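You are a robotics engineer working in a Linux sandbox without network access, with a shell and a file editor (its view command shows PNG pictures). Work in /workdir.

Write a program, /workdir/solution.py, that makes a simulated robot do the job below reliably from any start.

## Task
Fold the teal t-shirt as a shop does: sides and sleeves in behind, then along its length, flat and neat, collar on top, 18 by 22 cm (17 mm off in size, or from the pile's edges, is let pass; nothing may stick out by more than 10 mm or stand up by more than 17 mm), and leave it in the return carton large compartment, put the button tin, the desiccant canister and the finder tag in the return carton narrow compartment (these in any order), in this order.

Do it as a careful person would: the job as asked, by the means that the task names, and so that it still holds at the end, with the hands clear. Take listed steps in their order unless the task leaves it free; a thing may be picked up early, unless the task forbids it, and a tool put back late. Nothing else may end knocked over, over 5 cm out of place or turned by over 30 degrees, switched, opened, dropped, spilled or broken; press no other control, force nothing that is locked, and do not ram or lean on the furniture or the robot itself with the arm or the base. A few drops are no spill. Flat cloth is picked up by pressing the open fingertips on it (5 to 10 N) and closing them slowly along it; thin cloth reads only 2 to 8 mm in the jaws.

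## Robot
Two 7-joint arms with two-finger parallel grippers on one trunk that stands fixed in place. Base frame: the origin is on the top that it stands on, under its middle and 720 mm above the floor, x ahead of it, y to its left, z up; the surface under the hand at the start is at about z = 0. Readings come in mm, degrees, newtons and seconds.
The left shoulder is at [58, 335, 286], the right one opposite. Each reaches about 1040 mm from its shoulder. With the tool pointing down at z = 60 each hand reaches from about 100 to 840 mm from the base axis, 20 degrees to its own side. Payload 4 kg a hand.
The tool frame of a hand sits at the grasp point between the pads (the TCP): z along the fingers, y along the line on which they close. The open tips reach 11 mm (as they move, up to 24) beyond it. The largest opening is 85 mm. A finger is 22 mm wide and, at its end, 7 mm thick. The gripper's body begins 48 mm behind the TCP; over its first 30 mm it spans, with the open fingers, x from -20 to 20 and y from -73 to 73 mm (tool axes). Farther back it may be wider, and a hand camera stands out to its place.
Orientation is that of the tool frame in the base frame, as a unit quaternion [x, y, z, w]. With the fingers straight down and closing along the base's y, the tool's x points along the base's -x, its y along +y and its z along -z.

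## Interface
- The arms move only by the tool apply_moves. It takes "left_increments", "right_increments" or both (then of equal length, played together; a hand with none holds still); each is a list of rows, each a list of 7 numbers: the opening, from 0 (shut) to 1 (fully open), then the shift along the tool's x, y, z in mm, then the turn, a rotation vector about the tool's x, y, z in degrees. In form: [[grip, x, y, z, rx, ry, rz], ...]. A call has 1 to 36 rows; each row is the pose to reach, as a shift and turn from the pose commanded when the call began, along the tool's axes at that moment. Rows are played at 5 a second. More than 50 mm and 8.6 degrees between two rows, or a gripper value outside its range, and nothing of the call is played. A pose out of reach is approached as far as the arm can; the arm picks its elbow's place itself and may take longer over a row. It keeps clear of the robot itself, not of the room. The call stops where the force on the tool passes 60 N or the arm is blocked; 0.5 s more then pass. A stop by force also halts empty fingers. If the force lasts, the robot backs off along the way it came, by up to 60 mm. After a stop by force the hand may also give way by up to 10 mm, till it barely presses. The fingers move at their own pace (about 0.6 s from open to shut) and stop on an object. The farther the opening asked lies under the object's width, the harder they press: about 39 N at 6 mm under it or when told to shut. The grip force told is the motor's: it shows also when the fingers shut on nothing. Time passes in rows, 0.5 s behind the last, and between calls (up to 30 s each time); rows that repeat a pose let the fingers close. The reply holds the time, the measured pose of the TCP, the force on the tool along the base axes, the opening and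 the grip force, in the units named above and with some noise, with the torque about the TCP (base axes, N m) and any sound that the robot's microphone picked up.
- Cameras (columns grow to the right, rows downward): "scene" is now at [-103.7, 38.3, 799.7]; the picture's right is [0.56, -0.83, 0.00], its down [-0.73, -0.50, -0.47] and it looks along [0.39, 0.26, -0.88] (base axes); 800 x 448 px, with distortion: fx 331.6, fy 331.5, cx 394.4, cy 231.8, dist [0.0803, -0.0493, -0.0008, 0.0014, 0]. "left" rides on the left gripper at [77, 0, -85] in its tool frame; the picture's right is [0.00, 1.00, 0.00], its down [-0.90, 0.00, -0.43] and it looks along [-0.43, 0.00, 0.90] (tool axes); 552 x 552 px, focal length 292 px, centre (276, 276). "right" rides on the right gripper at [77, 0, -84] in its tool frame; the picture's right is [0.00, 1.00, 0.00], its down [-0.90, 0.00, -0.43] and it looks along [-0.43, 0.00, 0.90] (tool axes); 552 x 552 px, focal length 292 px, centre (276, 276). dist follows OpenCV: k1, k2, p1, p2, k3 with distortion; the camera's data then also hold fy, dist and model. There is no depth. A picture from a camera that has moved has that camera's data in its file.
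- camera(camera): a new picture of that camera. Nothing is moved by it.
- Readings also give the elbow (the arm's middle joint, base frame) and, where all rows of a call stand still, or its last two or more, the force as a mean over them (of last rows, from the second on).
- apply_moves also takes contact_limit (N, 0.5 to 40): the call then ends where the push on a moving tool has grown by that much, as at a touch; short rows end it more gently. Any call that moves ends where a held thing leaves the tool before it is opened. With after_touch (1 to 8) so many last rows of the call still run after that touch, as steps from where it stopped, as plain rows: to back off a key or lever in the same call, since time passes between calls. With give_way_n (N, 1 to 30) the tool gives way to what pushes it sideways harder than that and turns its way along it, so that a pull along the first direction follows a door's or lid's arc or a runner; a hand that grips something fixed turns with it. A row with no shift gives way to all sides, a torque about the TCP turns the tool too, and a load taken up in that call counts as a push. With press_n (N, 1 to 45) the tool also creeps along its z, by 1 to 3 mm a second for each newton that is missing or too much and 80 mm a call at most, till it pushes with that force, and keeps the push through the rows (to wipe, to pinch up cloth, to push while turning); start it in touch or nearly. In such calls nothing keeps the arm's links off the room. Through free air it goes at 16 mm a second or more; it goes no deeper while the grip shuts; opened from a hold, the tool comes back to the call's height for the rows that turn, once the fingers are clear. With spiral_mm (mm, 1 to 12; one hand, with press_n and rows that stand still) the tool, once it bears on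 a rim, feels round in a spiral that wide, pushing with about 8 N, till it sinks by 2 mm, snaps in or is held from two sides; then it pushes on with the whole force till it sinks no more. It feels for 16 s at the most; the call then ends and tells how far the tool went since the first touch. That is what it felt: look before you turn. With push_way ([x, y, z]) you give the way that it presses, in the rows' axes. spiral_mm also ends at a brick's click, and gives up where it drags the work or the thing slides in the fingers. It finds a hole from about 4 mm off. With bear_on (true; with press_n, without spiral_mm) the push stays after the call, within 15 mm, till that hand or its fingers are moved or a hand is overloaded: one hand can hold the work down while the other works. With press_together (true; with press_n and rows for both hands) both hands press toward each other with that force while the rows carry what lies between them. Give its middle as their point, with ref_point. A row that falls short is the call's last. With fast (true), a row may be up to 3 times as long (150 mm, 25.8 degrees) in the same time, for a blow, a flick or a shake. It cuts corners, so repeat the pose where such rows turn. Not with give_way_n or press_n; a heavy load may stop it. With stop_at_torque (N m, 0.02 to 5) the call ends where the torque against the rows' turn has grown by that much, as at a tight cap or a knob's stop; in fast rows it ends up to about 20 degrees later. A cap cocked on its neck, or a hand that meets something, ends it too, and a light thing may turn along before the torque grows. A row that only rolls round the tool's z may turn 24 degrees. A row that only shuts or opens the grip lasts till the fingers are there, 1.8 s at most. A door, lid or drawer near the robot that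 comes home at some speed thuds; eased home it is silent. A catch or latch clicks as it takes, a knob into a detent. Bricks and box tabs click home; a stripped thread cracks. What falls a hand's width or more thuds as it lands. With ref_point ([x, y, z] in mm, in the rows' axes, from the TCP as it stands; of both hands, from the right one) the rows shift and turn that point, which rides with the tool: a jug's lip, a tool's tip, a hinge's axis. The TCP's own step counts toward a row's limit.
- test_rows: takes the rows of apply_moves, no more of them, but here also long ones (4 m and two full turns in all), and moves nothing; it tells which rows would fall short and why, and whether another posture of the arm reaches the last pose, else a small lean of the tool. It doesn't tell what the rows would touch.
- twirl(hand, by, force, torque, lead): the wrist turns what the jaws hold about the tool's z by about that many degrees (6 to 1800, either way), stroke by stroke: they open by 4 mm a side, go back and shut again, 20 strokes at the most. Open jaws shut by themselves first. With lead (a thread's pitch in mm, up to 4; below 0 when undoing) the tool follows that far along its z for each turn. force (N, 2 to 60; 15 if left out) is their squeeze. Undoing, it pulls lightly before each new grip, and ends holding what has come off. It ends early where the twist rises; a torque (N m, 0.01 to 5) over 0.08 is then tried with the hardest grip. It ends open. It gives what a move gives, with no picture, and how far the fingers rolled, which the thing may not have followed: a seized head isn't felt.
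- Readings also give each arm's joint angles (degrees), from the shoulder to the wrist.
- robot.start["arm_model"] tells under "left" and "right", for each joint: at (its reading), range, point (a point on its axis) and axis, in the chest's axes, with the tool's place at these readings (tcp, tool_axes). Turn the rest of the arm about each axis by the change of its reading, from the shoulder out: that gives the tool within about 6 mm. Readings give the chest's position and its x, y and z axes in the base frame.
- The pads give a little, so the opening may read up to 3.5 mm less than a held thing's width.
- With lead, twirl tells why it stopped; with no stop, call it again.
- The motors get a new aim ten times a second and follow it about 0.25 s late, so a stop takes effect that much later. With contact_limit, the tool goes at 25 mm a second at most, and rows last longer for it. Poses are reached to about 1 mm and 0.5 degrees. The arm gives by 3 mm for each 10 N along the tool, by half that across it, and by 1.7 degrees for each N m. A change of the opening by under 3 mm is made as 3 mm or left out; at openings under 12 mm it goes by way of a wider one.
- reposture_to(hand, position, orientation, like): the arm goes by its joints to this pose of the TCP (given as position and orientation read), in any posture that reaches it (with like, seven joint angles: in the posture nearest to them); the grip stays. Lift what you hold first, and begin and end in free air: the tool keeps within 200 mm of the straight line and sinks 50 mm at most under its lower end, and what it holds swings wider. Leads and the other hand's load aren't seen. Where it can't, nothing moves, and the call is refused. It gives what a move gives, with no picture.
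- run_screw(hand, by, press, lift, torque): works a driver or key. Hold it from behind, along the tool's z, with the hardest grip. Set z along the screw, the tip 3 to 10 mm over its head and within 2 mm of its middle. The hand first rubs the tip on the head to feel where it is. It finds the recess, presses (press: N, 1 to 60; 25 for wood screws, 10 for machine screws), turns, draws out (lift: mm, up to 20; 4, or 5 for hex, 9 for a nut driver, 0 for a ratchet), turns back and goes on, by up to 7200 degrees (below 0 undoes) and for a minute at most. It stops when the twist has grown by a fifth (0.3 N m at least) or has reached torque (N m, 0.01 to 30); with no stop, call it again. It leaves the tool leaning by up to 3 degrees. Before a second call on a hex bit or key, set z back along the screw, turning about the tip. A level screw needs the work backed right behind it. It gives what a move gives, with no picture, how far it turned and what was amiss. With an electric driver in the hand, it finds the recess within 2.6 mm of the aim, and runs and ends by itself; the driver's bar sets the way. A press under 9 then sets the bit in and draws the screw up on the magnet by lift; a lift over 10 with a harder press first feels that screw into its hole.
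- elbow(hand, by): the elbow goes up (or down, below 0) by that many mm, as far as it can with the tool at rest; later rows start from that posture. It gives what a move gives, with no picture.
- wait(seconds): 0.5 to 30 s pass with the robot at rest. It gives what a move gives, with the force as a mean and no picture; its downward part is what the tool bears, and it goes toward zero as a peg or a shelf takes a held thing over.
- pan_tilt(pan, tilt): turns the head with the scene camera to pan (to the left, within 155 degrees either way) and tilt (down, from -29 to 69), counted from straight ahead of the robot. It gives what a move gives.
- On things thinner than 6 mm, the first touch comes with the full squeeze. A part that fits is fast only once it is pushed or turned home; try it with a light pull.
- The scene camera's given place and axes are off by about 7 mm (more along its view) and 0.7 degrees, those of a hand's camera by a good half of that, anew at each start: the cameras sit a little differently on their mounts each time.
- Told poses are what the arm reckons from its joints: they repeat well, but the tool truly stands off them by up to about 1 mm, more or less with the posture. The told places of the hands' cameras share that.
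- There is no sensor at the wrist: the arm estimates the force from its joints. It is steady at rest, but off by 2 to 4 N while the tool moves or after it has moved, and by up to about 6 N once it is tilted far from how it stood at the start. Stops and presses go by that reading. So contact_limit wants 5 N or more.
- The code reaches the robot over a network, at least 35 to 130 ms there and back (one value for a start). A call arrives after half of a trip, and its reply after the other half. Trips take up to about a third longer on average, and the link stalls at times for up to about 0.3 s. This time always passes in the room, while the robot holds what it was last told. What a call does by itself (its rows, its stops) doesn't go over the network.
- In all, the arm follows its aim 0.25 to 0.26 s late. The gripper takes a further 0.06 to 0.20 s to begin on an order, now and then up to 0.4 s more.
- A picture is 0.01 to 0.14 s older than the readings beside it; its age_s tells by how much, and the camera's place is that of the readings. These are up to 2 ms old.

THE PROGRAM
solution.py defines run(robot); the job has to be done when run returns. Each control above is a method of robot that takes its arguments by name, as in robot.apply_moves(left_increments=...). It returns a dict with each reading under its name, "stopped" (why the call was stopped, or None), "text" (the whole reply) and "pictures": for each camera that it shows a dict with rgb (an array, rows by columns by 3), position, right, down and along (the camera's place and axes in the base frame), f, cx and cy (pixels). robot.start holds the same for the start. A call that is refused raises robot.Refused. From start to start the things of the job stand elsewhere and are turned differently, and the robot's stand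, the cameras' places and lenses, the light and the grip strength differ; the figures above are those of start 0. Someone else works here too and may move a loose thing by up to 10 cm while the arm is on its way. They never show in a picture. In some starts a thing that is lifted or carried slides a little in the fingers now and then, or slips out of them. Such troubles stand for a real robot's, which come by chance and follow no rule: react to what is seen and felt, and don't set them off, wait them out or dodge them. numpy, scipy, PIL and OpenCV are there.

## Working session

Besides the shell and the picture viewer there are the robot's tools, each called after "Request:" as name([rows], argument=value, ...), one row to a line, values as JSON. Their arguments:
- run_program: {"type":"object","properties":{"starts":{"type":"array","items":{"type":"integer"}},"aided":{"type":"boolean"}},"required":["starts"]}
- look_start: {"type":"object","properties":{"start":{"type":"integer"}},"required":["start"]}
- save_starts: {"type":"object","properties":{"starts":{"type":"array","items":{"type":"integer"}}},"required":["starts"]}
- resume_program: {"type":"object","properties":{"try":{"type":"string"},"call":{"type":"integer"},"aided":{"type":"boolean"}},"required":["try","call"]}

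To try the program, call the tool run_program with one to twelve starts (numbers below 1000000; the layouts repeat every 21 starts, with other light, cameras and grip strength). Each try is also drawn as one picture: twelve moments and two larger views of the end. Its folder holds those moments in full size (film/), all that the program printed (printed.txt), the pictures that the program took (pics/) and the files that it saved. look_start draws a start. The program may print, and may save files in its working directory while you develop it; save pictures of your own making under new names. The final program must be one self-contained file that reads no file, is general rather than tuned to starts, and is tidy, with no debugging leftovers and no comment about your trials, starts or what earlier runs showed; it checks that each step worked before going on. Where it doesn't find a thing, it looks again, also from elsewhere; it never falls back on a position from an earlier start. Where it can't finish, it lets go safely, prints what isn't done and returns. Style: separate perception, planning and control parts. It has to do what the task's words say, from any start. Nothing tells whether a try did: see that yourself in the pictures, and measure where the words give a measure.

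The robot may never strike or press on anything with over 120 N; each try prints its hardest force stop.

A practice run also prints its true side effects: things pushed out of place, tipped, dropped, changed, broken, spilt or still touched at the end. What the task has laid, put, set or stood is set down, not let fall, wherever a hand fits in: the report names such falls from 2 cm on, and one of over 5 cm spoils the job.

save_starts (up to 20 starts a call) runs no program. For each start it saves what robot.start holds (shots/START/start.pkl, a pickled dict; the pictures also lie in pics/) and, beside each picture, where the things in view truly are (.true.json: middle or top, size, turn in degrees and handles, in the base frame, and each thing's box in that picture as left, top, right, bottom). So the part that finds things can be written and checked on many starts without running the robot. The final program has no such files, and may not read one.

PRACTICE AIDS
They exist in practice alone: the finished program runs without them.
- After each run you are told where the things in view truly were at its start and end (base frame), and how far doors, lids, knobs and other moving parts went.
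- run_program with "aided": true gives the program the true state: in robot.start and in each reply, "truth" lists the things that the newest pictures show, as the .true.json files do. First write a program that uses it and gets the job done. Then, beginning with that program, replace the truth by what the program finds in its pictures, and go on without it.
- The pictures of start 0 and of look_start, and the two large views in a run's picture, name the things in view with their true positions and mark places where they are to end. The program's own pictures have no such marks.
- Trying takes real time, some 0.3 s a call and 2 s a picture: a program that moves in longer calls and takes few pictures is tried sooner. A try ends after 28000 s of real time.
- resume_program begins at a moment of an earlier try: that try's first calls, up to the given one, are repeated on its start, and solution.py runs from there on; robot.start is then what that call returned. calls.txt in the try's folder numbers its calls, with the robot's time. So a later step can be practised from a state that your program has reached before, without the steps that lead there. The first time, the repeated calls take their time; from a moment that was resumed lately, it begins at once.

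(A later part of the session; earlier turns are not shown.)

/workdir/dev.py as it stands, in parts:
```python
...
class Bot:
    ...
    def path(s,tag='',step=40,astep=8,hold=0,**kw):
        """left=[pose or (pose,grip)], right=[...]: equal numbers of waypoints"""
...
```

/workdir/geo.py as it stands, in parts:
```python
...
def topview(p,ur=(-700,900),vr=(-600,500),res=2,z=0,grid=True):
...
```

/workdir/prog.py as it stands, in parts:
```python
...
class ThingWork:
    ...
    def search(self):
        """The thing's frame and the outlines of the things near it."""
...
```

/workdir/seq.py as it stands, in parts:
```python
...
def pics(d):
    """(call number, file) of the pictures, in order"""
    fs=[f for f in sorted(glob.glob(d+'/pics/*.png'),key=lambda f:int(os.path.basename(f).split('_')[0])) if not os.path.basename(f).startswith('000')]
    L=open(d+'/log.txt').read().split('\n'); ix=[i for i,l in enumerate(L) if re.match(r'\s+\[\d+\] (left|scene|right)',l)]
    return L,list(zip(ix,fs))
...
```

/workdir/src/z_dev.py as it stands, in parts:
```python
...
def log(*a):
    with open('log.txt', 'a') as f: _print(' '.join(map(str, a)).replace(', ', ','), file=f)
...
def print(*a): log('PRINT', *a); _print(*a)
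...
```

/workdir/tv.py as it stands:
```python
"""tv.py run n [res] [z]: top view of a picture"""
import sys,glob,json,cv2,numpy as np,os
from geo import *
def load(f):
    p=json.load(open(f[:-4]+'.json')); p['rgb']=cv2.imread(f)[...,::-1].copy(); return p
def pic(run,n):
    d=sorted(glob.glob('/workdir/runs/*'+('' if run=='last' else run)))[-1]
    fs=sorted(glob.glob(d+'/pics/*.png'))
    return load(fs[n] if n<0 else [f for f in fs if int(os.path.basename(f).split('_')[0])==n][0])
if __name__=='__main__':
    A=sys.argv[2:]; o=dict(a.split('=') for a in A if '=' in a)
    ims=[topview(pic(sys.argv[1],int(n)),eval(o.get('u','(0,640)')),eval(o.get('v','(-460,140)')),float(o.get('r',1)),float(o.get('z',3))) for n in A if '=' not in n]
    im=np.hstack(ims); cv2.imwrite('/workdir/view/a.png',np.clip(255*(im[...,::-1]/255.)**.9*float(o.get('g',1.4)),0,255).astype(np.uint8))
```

View /workdir/view/a.png

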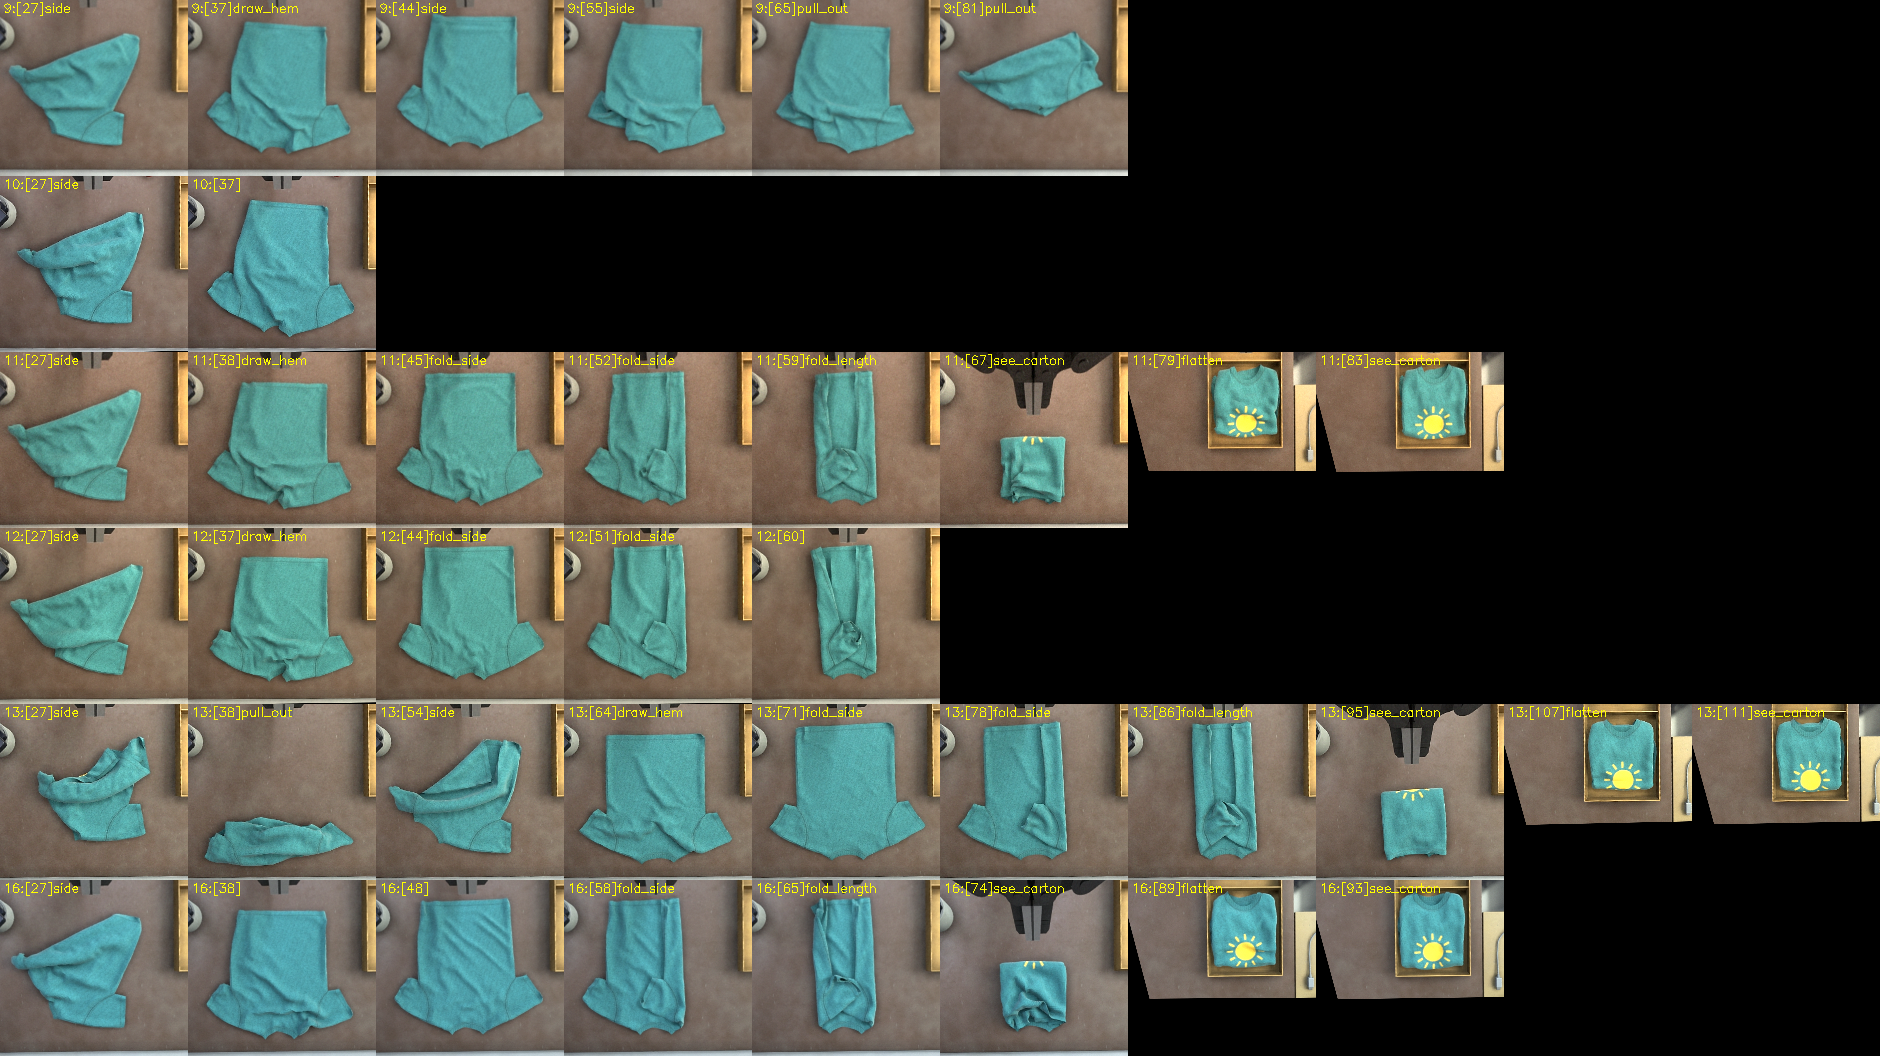

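```bash
cd /workdir && cat > cu.py <<'E'
"""cu.py batch/start:call ... [r= u= v= k= z=]: close-ups with true corners"""
import sys,re,cv2,numpy as np
from geo import *
from tv import load
from seq import pics
o=dict(a.split('=') for a in sys.argv[1:] if '=' in a); res=float(o.get('r',1.3)); ur=eval(o.get('u','(30,590)')); vr=eval(o.get('v','(-430,90)')); T=[]
for a in [a for a in sys.argv[1:] if '=' not in a]:
    b,s,ns=re.match(r'(\d+)/(\d+):(.*)',a).groups(); L,P=pics(f'runs/{b}_start{s}')
    for n in ns.split(','):
        i,f=[(i,f) for i,f in P if L[i].split()[0]==f'[{n}]'][0]
        im=topview(load(f),ur,vr,res,float(o.get('z',3)),grid=False)[...,::-1].astype(float); im=np.clip(im*115/np.median(im[im>0]),0,255).astype(np.uint8).copy()
        for u in range(int(np.ceil(ur[0]/50))*50,ur[1],50):
            for v in range(int(np.ceil(vr[0]/50))*50,vr[1],50):
                if u%100==0 and v%100==0: cv2.drawMarker(im,(int((u-ur[0])/res),int((vr[1]-v)/res)),(0,255,255),0,5)
        m=re.search(r'k (\S+)',L[i])
        if m:
            for j,k in enumerate(eval(m.group(1))): cv2.circle(im,(int((k[0]-ur[0])/res),int((vr[1]-k[1])/res)),3,(0,0,255) if j<2 else (255,255,255),1)
        cv2.putText(im,f"{s}:{n} "+(re.search(r'top \S+',L[i])[0] if m else ''),(3,14),0,.5,(0,255,255)); T.append(im)
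k=int(o.get('k',4))
while len(T)%k: T.append(0*T[0])
cv2.imwrite('view/a.png',np.vstack([np.hstack(T[i:i+k]) for i in range(0,len(T),k)]))
E
python cu.py 027/11:38,45,52,59 027/13:64,71,78,86 027/16:38,48,58,65; sed -n '/^ *\[38\]/,/^ *\[59\]/p' runs/027_start11/log.txt | grep -v "^     " | sed -E 's/\[([0-9]+) [0-9]+ t=[0-9.]+\]/\1/' | cut -c1-150
```

```text
39 approach<pinch 17 L[459,-5,122] t-92 l[0,3] w38.1 F[2,0,0] | R[171,1,120] t-91 l[0,0] w37.8 F[1,1,2] 
40 pinch<pinch 5 L[460,-5,3] t-92 l[0,3] w38.1 F[1,0,2] | R[172,2,3] t-91 l[0,0] w37.8 F[1,-1,7] 
41 pinch<pinch 4 L[441,-4,2] t-91 l[0,3] w2.6 F[2,1,0] | R[189,2,2] t-92 l[0,0] w1.9 F[-1,0,7] 
42 draw<draw_hem 7 L[453,31,8] t-90 l[-3,3] w2.6 F[0,-1,1] | R[159,29,7] t-90 l[0,0] w1.9 F[2,2,1] 
43 release<draw_hem 5 L[453,30,104] t-90 l[-3,3] w29.4 F[0,0,0] | R[159,29,103] t-90 l[0,0] w29.4 F[0,0,1] 
44 look<survey 15 L[307,-109,459] t-90 l[0,-10] w0.0 F[0,0,0] | R[60,-333,200] t30 l[0,0] w29.4 F[0,1,1] 
SPREAD 5.2 21 False
46 approach<pinch 13 L[456,36,123] t-90 l[0,12] w37.1 F[1,-1,0] | R[545,-267,121] t90 l[9,0] w38.4 F[1,1,0] 
47 pinch<pinch 5 L[456,36,4] t-90 l[0,12] w37.8 F[1,0,4] | R[546,-266,5] t90 l[6,0] w38.7 F[1,0,5] 
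48 pinch<pinch 4 L[438,36,4] t-90 l[0,12] w2.6 F[2,0,1] | R[527,-267,3] t90 l[6,0] w2.6 F[1,1,3] 
49 draw<fold_side 15 L[355,34,11] t-85 l[30,18] w2.6 F[1,0,0] | R[266,-268,10] t90 l[9,0] w2.6 F[1,1,1] 
50 release<fold_side 5 L[355,35,106] t-85 l[30,18] w30.1 F[-1,0,-1] | R[266,-267,105] t91 l[9,0] w29.4 F[1,0,1] 
51 look<survey 9 L[307,-108,459] t-90 l[0,-10] w0.0 F[0,-1,-1] | R[60,-332,200] t30 l[0,0] w29.4 F[1,0,-1] 
53 approach<pinch 11 L[164,34,124] t-90 l[0,18] w37.1 F[1,0,-1] | R[72,-269,123] t90 l[0,-21] w38.4 F[0,0,3] 
54 pinch<pinch 5 L[165,34,5] t-90 l[0,18] w37.1 F[1,0,1] | R[72,-269,5] t90 l[0,-21] w38.7 F[0,1,6] 
55 pinch<pinch 4 L[183,33,5] t-90 l[0,18] w2.6 F[0,1,0] | R[90,-269,5] t90 l[0,-21] w2.6 F[-1,-2,7] 
56 draw<fold_side 16 L[249,34,11] t-93 l[-33,12] w2.6 F[2,-1,2] | R[341,-267,9] t90 l[-25,0] w2.6 F[1,1,2] 
57 release<fold_side 5 L[250,34,106] t-93 l[-33,12] w30.1 F[3,0,-2] | R[341,-267,105] t90 l[-25,0] w30.1 F[1,0,0] 
58 look<survey 9 L[307,-107,459] t-90 l[0,-10] w0.0 F[0,0,0] | R[60,-332,199] t30 l[0,0] w30.1 F[1,0,1] Traceback (most recent call last):
  File "/workdir/cu.py", line 5, in <module>
    from seq import pics
  File "/workdir/seq.py", line 5, in <module>
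    o=dict(a.split('=') for a in sys.argv[2:]); res=float(o.get('r',3.2)); rows=[]
ValueError: dictionary update sequence element #0 has length 1; 2 is required
```

View /workdir/view/a.png

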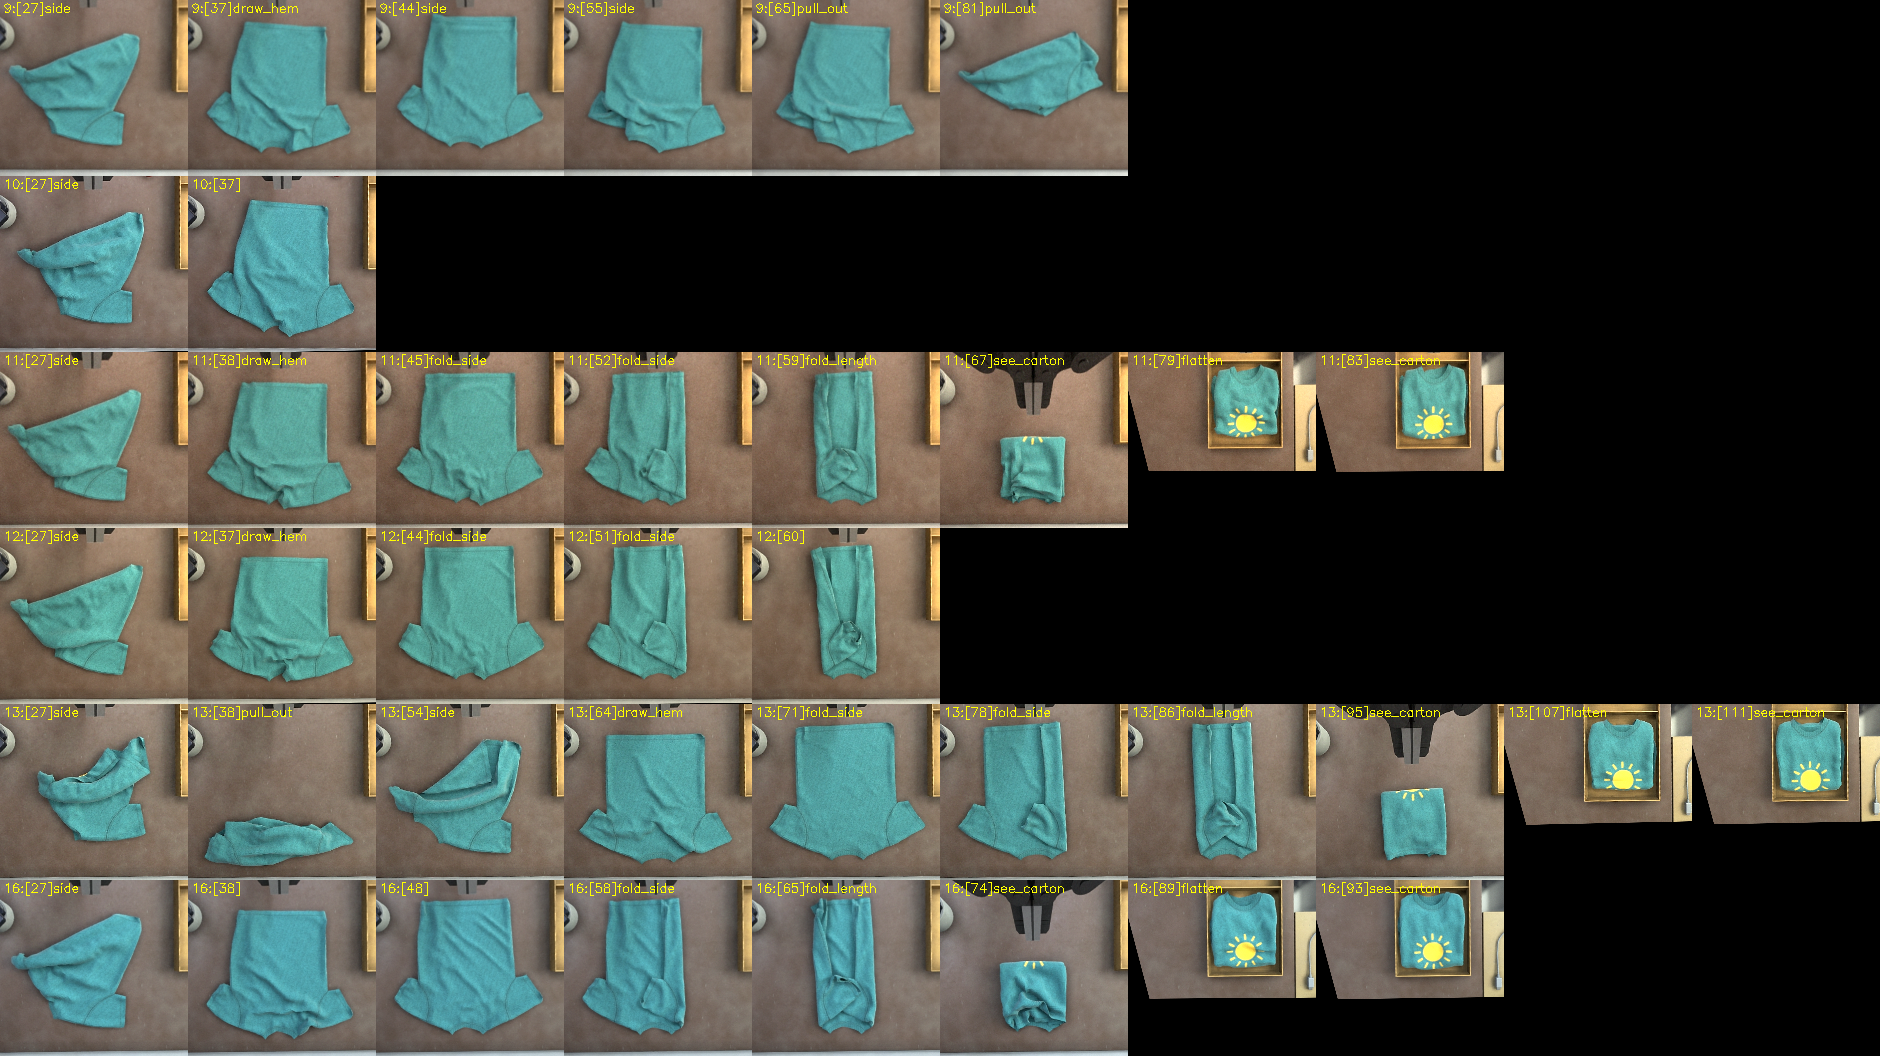

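```bash
cd /workdir && sed -i "s/for a in sys.argv\[2:\]); res/for a in sys.argv[2:] if '=' in a); res/" seq.py && python cu.py 027/11:38,45,52,59 027/13:64,71,78,86 027/16:38,48,58,65 r=1.4
```

```text
(no output)
```

View /workdir/view/a.png

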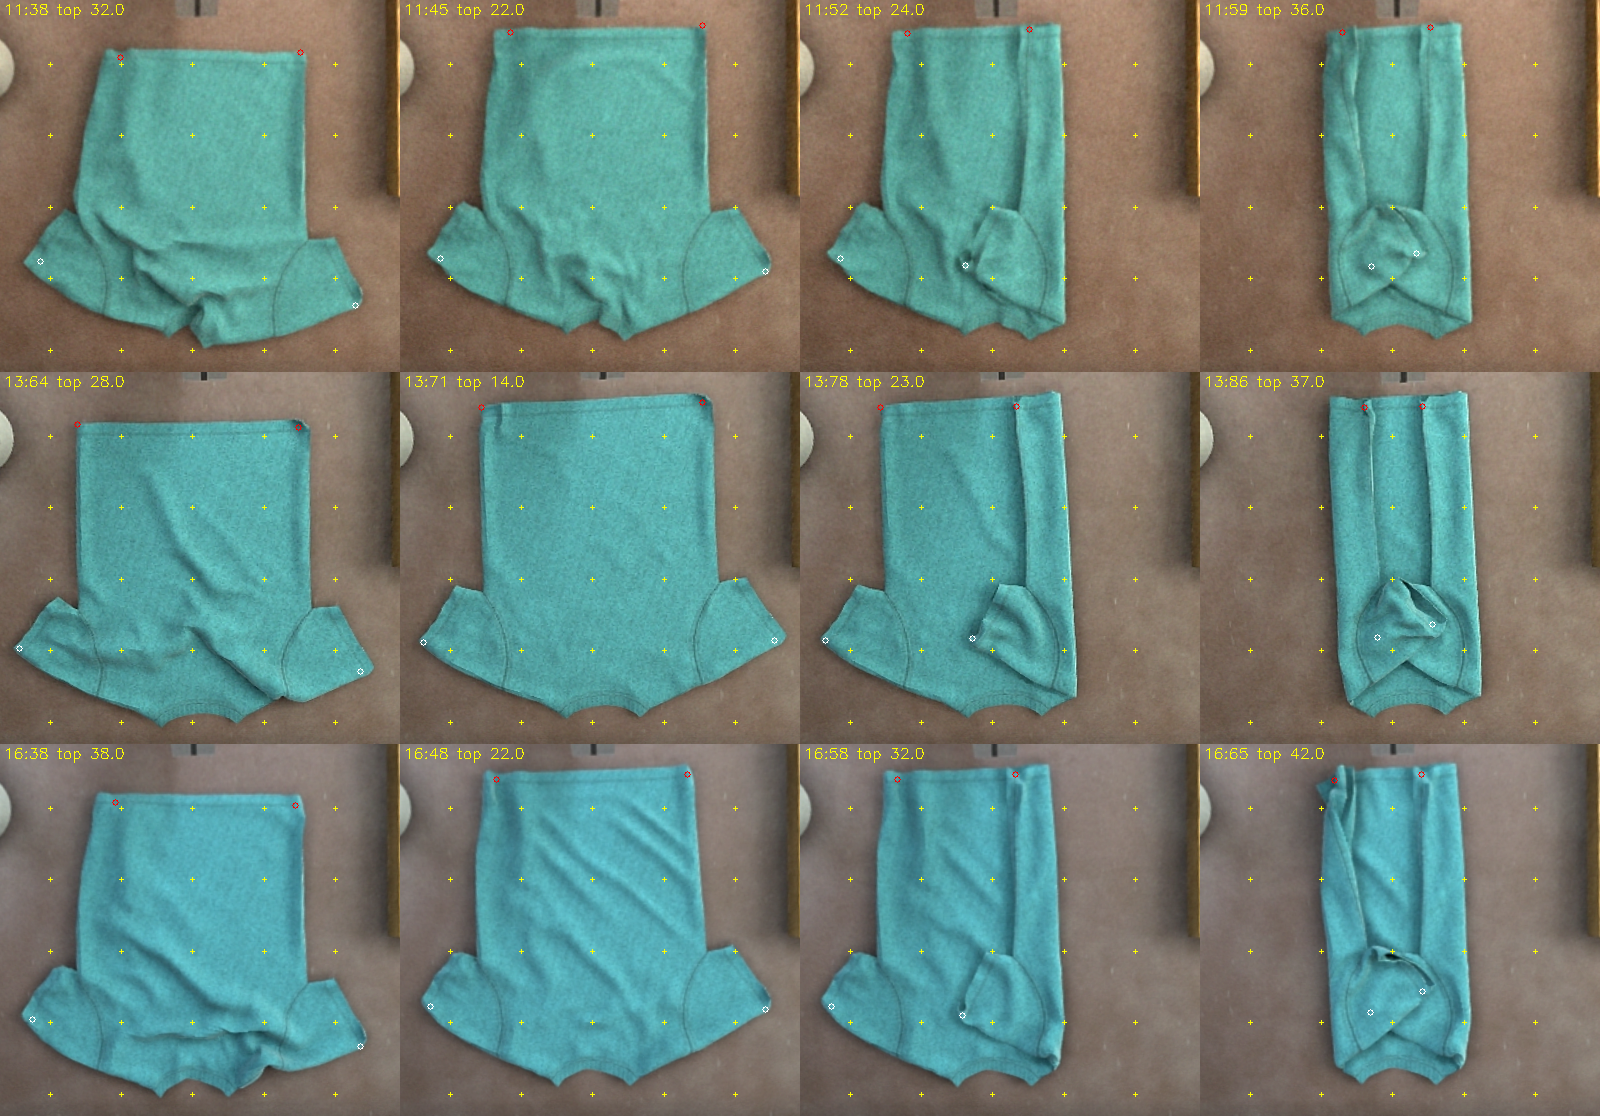

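```bash
cd /workdir && python - <<'E'
import re,glob,numpy as np
for d in sorted(glob.glob('runs/027_*'),key=lambda d:int(d.split('start')[-1])):
    L=open(d+'/log.txt').read().split('\n')
    for i,l in enumerate(L):
        if re.match(r'\s+\[\d+\] scene',l) and 'lay_by_side' in L[i-1]:
            k=np.array(eval(re.search(r'k (\S+)',l)[1])); nk=eval(re.search(r'neck (\S+)',l)[1]); H=np.array(eval(re.search(r'L(\[.*?\])',L[i-1])[1])); R=np.array(eval(re.search(r'R(\[.*?\])',L[i-1])[1]))
            h=k[:2][np.argsort(k[:2,2])]; c=k[2:][np.argsort(k[2:,2])]
            nx=[x for x in L[i+1:] if re.match(r'\s+\[\d+\] left',x)][0]; k2=np.array(eval(re.search(r'k (\S+)',nx)[1])); 
            end=[x for x in L[i+1:i+6] if 'lay_by_side' in x][-1]
            print(d[14:],l.split()[0],'w',re.findall(r' w(\S+)',L[i-1]),'heldH',h[1]-H,'farH',h[0]-H,'heldC',c[1]-R,'farC',c[0]-R,'neck',nk-R,'-> hemL',re.search(r'L(\[\d+)',end)[1],np.sort(k2[:2,0]),re.search(r'top \S+',nx)[0])
E
python - <<'E'
import cv2,numpy as np,sys
sys.path.insert(0,'/workdir')
import os; os.chdir('/workdir')
from seq import pics
T=[]
for s,n in ((11,0),(16,0),(13,1),(5,0),(8,1),(0,1)):
    L,P=pics(f'runs/027_start{s}'); f=[f for i,f in P if 'scene' in f and 'lay_by_side' in L[i-1]][n]
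    im=cv2.resize(cv2.imread(f)[0:330,250:650],None,fx=1.3,fy=1.3); cv2.putText(im,f'{s}/{n}',(3,14),0,.5,(0,255,255)); T.append(im)
cv2.imwrite('view/a.png',np.vstack([np.hstack(T[:3]),np.hstack(T[3:])]))
E
```

```text
0 [32] w ['1.9', '1.7'] heldH [  9   2 -11] farH [  25   14 -301] heldC [  8   1 -12] farC [   1   44 -486] neck [ -18  -51 -269] -> hemL [443 [188 443] top 24.0
0 [53] w ['2.4', '1.9'] heldH [ 9 -1 -9] farH [  26   -1 -307] heldC [  1 -11   0] farC [  15   29 -475] neck [ -30  -34 -251] -> hemL [443 [185 439] top 37.0
2 [32] w ['3.0', '1.9'] heldH [ 10  10 -15] farH [  34   11 -287] heldC [ 7 -7 -3] farC [ -19   60 -476] neck [  -1  -39 -260] -> hemL [444 [215 441] top 29.0
2 [52] w ['3.0', '2.2'] heldH [ 2  3 -8] farH [  44   18 -278] heldC [  1 -15   0] farC [  -9   53 -480] neck [ -13  -58 -254] -> hemL [441 [225 436] top 26.0
2 [69] w ['3.3', '1.9'] heldH [ 0  1 -4] farH [  38   22 -278] heldC [  0 -15   2] farC [ -20   51 -482] neck [ -21  -54 -255] -> hemL [441 [215 448] top 29.0
5 [32] w ['3.2', '2.0'] heldH [ 1 -1  1] farH [  16   14 -295] heldC [  8 -11  -3] farC [ -14   37 -473] neck [  -9  -36 -258] -> hemL [445 [167 456] top 47.0
5 [42] w ['3.6', '2.4'] heldH [0 1 2] farH [  12    8 -298] heldC [ -3 -14   5] farC [  -6   29 -468] neck [ -13  -33 -249] -> hemL [445 [157 454] top 41.0
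5 [60] w ['3.2', '2.4'] heldH [1 4 4] farH [  15   21 -301] heldC [  0 -15   3] farC [  -3   31 -475] neck [ -17  -46 -252] -> hemL [446 [153 458] top 34.0
6 [32] w ['2.0', '2.0'] heldH [ 1 -1  0] farH [  31    7 -298] heldC [  3 -21  -2] farC [   0   30 -475] neck [   6  -55 -257] -> hemL [444 [179 458] top 34.0
6 [43] w ['2.3', '2.3'] heldH [ 0 -5 10] farH [  36   19 -292] heldC [ -3 -15   5] farC [ -10   45 -475] neck [  10  -50 -253] -> hemL [444 [178 448] top 30.0
6 [53] w ['2.3', '2.0'] heldH [-5  8 -5] farH [ -19  -30 -288] heldC [-21  -2 -22] farC [  36   49 -483] neck [ -14   -7 -263] -> hemL [168 [164 411] top 39.0
6 [81] w ['2.3', '1.6'] heldH [ 7 17 -1] farH [  11   -6 -302] heldC [  7 -13  -3] farC [  -5   79 -475] neck [ -20   -2 -258] -> hemL [444 [187 453] top 45.0
6 [91] w ['2.9', '2.0'] heldH [ 2  9 -1] farH [  28   10 -293] heldC [  5 -14  -3] farC [  -5   72 -481] neck [  -3  -31 -261] -> hemL [445 [192 450] top 44.0
7 [35] w ['3.2', '2.5'] heldH [1 1 1] farH [  32   15 -293] heldC [ 7 -9 -4] farC [ -15   60 -470] neck [  -3  -37 -260] -> hemL [405 [162 414] top 48.0
7 [46] w ['3.2', '2.9'] heldH [ 9 -2 -7] farH [  30   13 -297] heldC [  0 -13   1] farC [  -3   34 -474] neck [ -18  -57 -252] -> hemL [405 [156 411] top 39.0
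7 [63] w ['3.2', '2.9'] heldH [ 1  0 -4] farH [  15   25 -300] heldC [  0 -14   2] farC [   4   53 -471] neck [ -11  -36 -257] -> hemL [404 [124 413] top 43.0
8 [31] w ['2.4', '2.1'] heldH [ 0 14  1] farH [  23   -4 -300] heldC [  5 -13  -5] farC [ -14   40 -475] neck [   7  -49 -257] -> hemL [443 [204 448] top 25.0
8 [49] w ['2.4', '2.1'] heldH [ 0  9 -3] farH [  36    2 -307] heldC [  6 -13  -5] farC [   7   35 -482] neck [ -16  -19 -262] -> hemL [443 [200 445] top 41.0
9 [32] w ['2.4', '2.0'] heldH [  6  12 -14] farH [  44   13 -291] heldC [ 6 -7 -5] farC [  -9   54 -470] neck [  -8  -41 -261] -> hemL [445 [221 446] top 29.0
9 [49] w ['2.4', '2.0'] heldH [  4  11 -10] farH [  44    8 -292] heldC [ 8 -4 -5] farC [   8   53 -477] neck [ -19  -21 -261] -> hemL [446 [225 441] top 37.0
9 [60] w ['2.4', '2.4'] heldH [  0  19 -14] farH [  48   12 -289] heldC [  1 -10  -1] farC [   4   53 -476] neck [ -23  -29 -261] -> hemL [444 [226 439] top 35.0
10 [32] w ['2.4', '2.1'] heldH [  7   8 -13] farH [  53    4 -279] heldC [  7 -10  -6] farC [ -22   61 -476] neck [  -1  -39 -259] -> hemL [443 [231 435] top 24.0
11 [32] w ['2.6', '1.9'] heldH [ 6 21 -1] farH [  39    3 -299] heldC [  6 -13  -8] farC [ -14   48 -475] neck [  16  -30 -260] -> hemL [444 [199 450] top 32.0
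12 [32] w ['2.4', '2.0'] heldH [ 0 17  0] farH [  31    6 -298] heldC [  6 -14  -5] farC [ -12   43 -470] neck [  12  -37 -257] -> hemL [442 [192 448] top 28.0
13 [32] w ['0.8', '2.4'] heldH [  70 -277 -274] farH [  11 -292 -435] heldC [ 2 -9 -2] farC [ -37  -39 -485] neck [  45   14 -258] -> hemL [444 [ 71 276] top 55.0
13 [59] w ['2.4', '2.0'] heldH [ 1 16 -2] farH [ -11   21 -314] heldC [  2 -14  -3] farC [  -6   35 -504] neck [  -1  -64 -263] -> hemL [445 [138 448] top 28.0
16 [32] w ['2.0', '2.0'] heldH [ 12  -1 -17] farH [  36    6 -302] heldC [ 8 -9 -6] farC [ -16   34 -480] neck [  -2  -45 -262] -> hemL [444 [191 443] top 38.0
```

View /workdir/view/a.png

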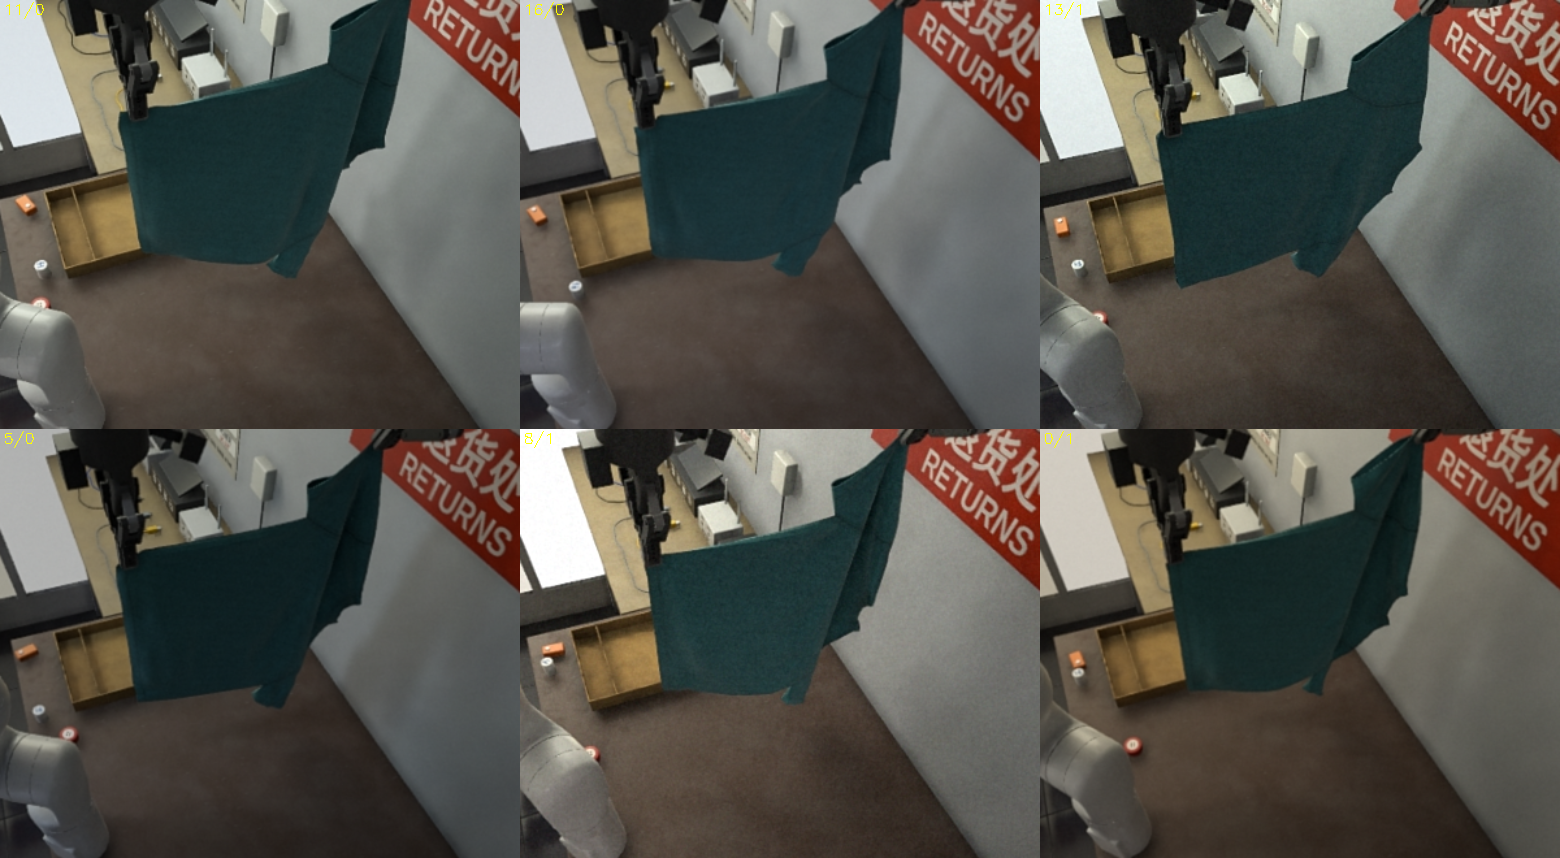

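```bash
cd /workdir; ls; wc -l src/*; cat build.sh; cat x1.py; cat src/a_head.py
```

```text
__pycache__
aided.py
build.sh
cu.py
dev.py
geo.py
grid.py
joints.txt
kin.py
layouts.json
lg.sh
log.txt
mock.py
mont.py
pics
prog.py
rope.py
runs
seq.py
shots
show.py
solution.py
src
st.py
start0
surveys.py
t1.py
t2.py
t3.py
t4.py
t5.py
t6.py
t7.py
truthlib.py
tv.py
view
x1.py
   86 src/a_head.py
  235 src/b_perception.py
  229 src/c_planning.py
  115 src/d_control.py
  396 src/e_job.py
   40 src/z_dev.py
 1101 total
#!/bin/bash
# build.sh final | dev [extra.py]
cd /workdir; cat src/a_head.py src/b_perception.py src/c_planning.py src/d_control.py src/e_job.py > prog.py
if [ "$1" = final ]; then cp prog.py solution.py; else cat prog.py src/z_dev.py $2 > solution.py; fi
python -c "import ast;ast.parse(open('solution.py').read())" && wc -l solution.py
ROUNDS, SPREADING_STEPS = 2, 7
def _cp(pile):
    frame, size = pile.box(); print(f"pile {size[0]:.0f}x{size[1]:.0f} rag {pile.raggedness(frame):.0f}")
ShirtWork.check_pile = staticmethod(_cp)
_is = Shirt.is_spread
def _sp(s):
    f, m, w = s.body(); log('SPREAD', round(m,1), round(w), _is(s)); return m < 6
Shirt.is_spread = _sp
def dev(robot):
    global ROUNDS
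    site = Site(robot); log('SITE wall', site.reach.wall, 'carton', site.carton.origin.round(1), round(site.carton.angle,1), 'err', site.arms.camera_error.round(1), 'frame', site.arms.to_work.as_rotvec(degrees=True)[2].round(1))
    ROUNDS = 1
    try: ShirtWork(site).do()
    except Setback as e: print(e)
    ROUNDS = 3
    for thing in THINGS:
        try: ThingWork(site, thing).do()
        except Setback as e: print(e)
"""Folds a teal t-shirt, lays it in the return carton and puts three small things beside it.

Lengths are in mm and angles in degrees. The work frame has its origin under the robot, u along
the wall behind the counter, v away from that wall and z up.
"""
from collections import namedtuple

import cv2
import numpy as np
from scipy import ndimage, optimize
from scipy.spatial.transform import Rotation

LEFT, RIGHT = "left", "right"
SIDE = {LEFT: 1, RIGHT: -1}

# Half of the flat shirt's outline, from the middle of the hem; the collar lies toward -y.
HEM_CORNER, ARMPIT, CUFF_FOOT, CUFF = (160, 0), (160, -255), (200, -255), (244, -340)
SHOULDER, COLLAR = (130, -390), (50, -428)
PILE_SIZE = np.array([180.0, 220.0])

COUNTER_DEPTH = 700.0
CARTON_SIZE, CARTON_HEIGHT, CARTON_FLOOR = np.array([226.0, 330.0]), 36.0, 4.0
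DIVIDER, LARGE_MIDDLE, NARROW_MIDDLE = 102.0, -30.5, 133.0  # along the carton, from its middle
LARGE_SIZE, NARROW_SIZE = np.array([220.0, 263.0]), np.array([220.0, 58.0])

Thing = namedtuple("Thing", "name colour length width height slot")
THINGS = (Thing("button tin", "red", 37, 37, 20, -66),
          Thing("desiccant canister", "white", 26, 26, 34, 70),
          Thing("finder tag", "orange", 50, 28, 21, 4))


class Setback(Exception):
    """A step did not work, or what it needs was not found."""


# ------------------------------------------------------------------------------------- geometry

def unit(angle):
    return np.stack([np.cos(np.radians(angle)), np.sin(np.radians(angle))], -1)


def heading(vector):
    return float(np.degrees(np.arctan2(vector[1], vector[0])))


def length(vectors):
    return np.linalg.norm(vectors, axis=-1)


def wrapped(angle, period=360):
    return (angle + period / 2) % period - period / 2


def turned(points, angle):
    x, y = unit(angle)
    return np.asarray(points, float) @ np.array([[x, y], [-y, x]])


def polyline(corners, gap=12):
    """Evenly spaced points along the lines between the corners."""
    corners = np.asarray(corners, float)
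    return np.vstack([np.linspace(a, b, int(length(b - a) / gap) + 1, endpoint=False)
                      for a, b in zip(corners, corners[1:])] + [corners[-1:]])


def rectangle(size):
    return np.array([(1, 1), (-1, 1), (-1, -1), (1, -1), (1, 1)]) * np.asarray(size) / 2


class Frame:
    """A place and a direction on the counter."""

    def __init__(self, origin, angle):
        self.origin, self.angle = np.asarray(origin, float), float(angle)

    def world(self, points):
        return self.origin + turned(points, self.angle)

    def local(self, points):
        return turned(np.asarray(points) - self.origin, -self.angle)

    def gap(self, points, size):
        """How far the points lie outside a rectangle of that size about the origin."""
        return length(np.clip(abs(self.local(points)) - np.asarray(size) / 2, 0, None))
```

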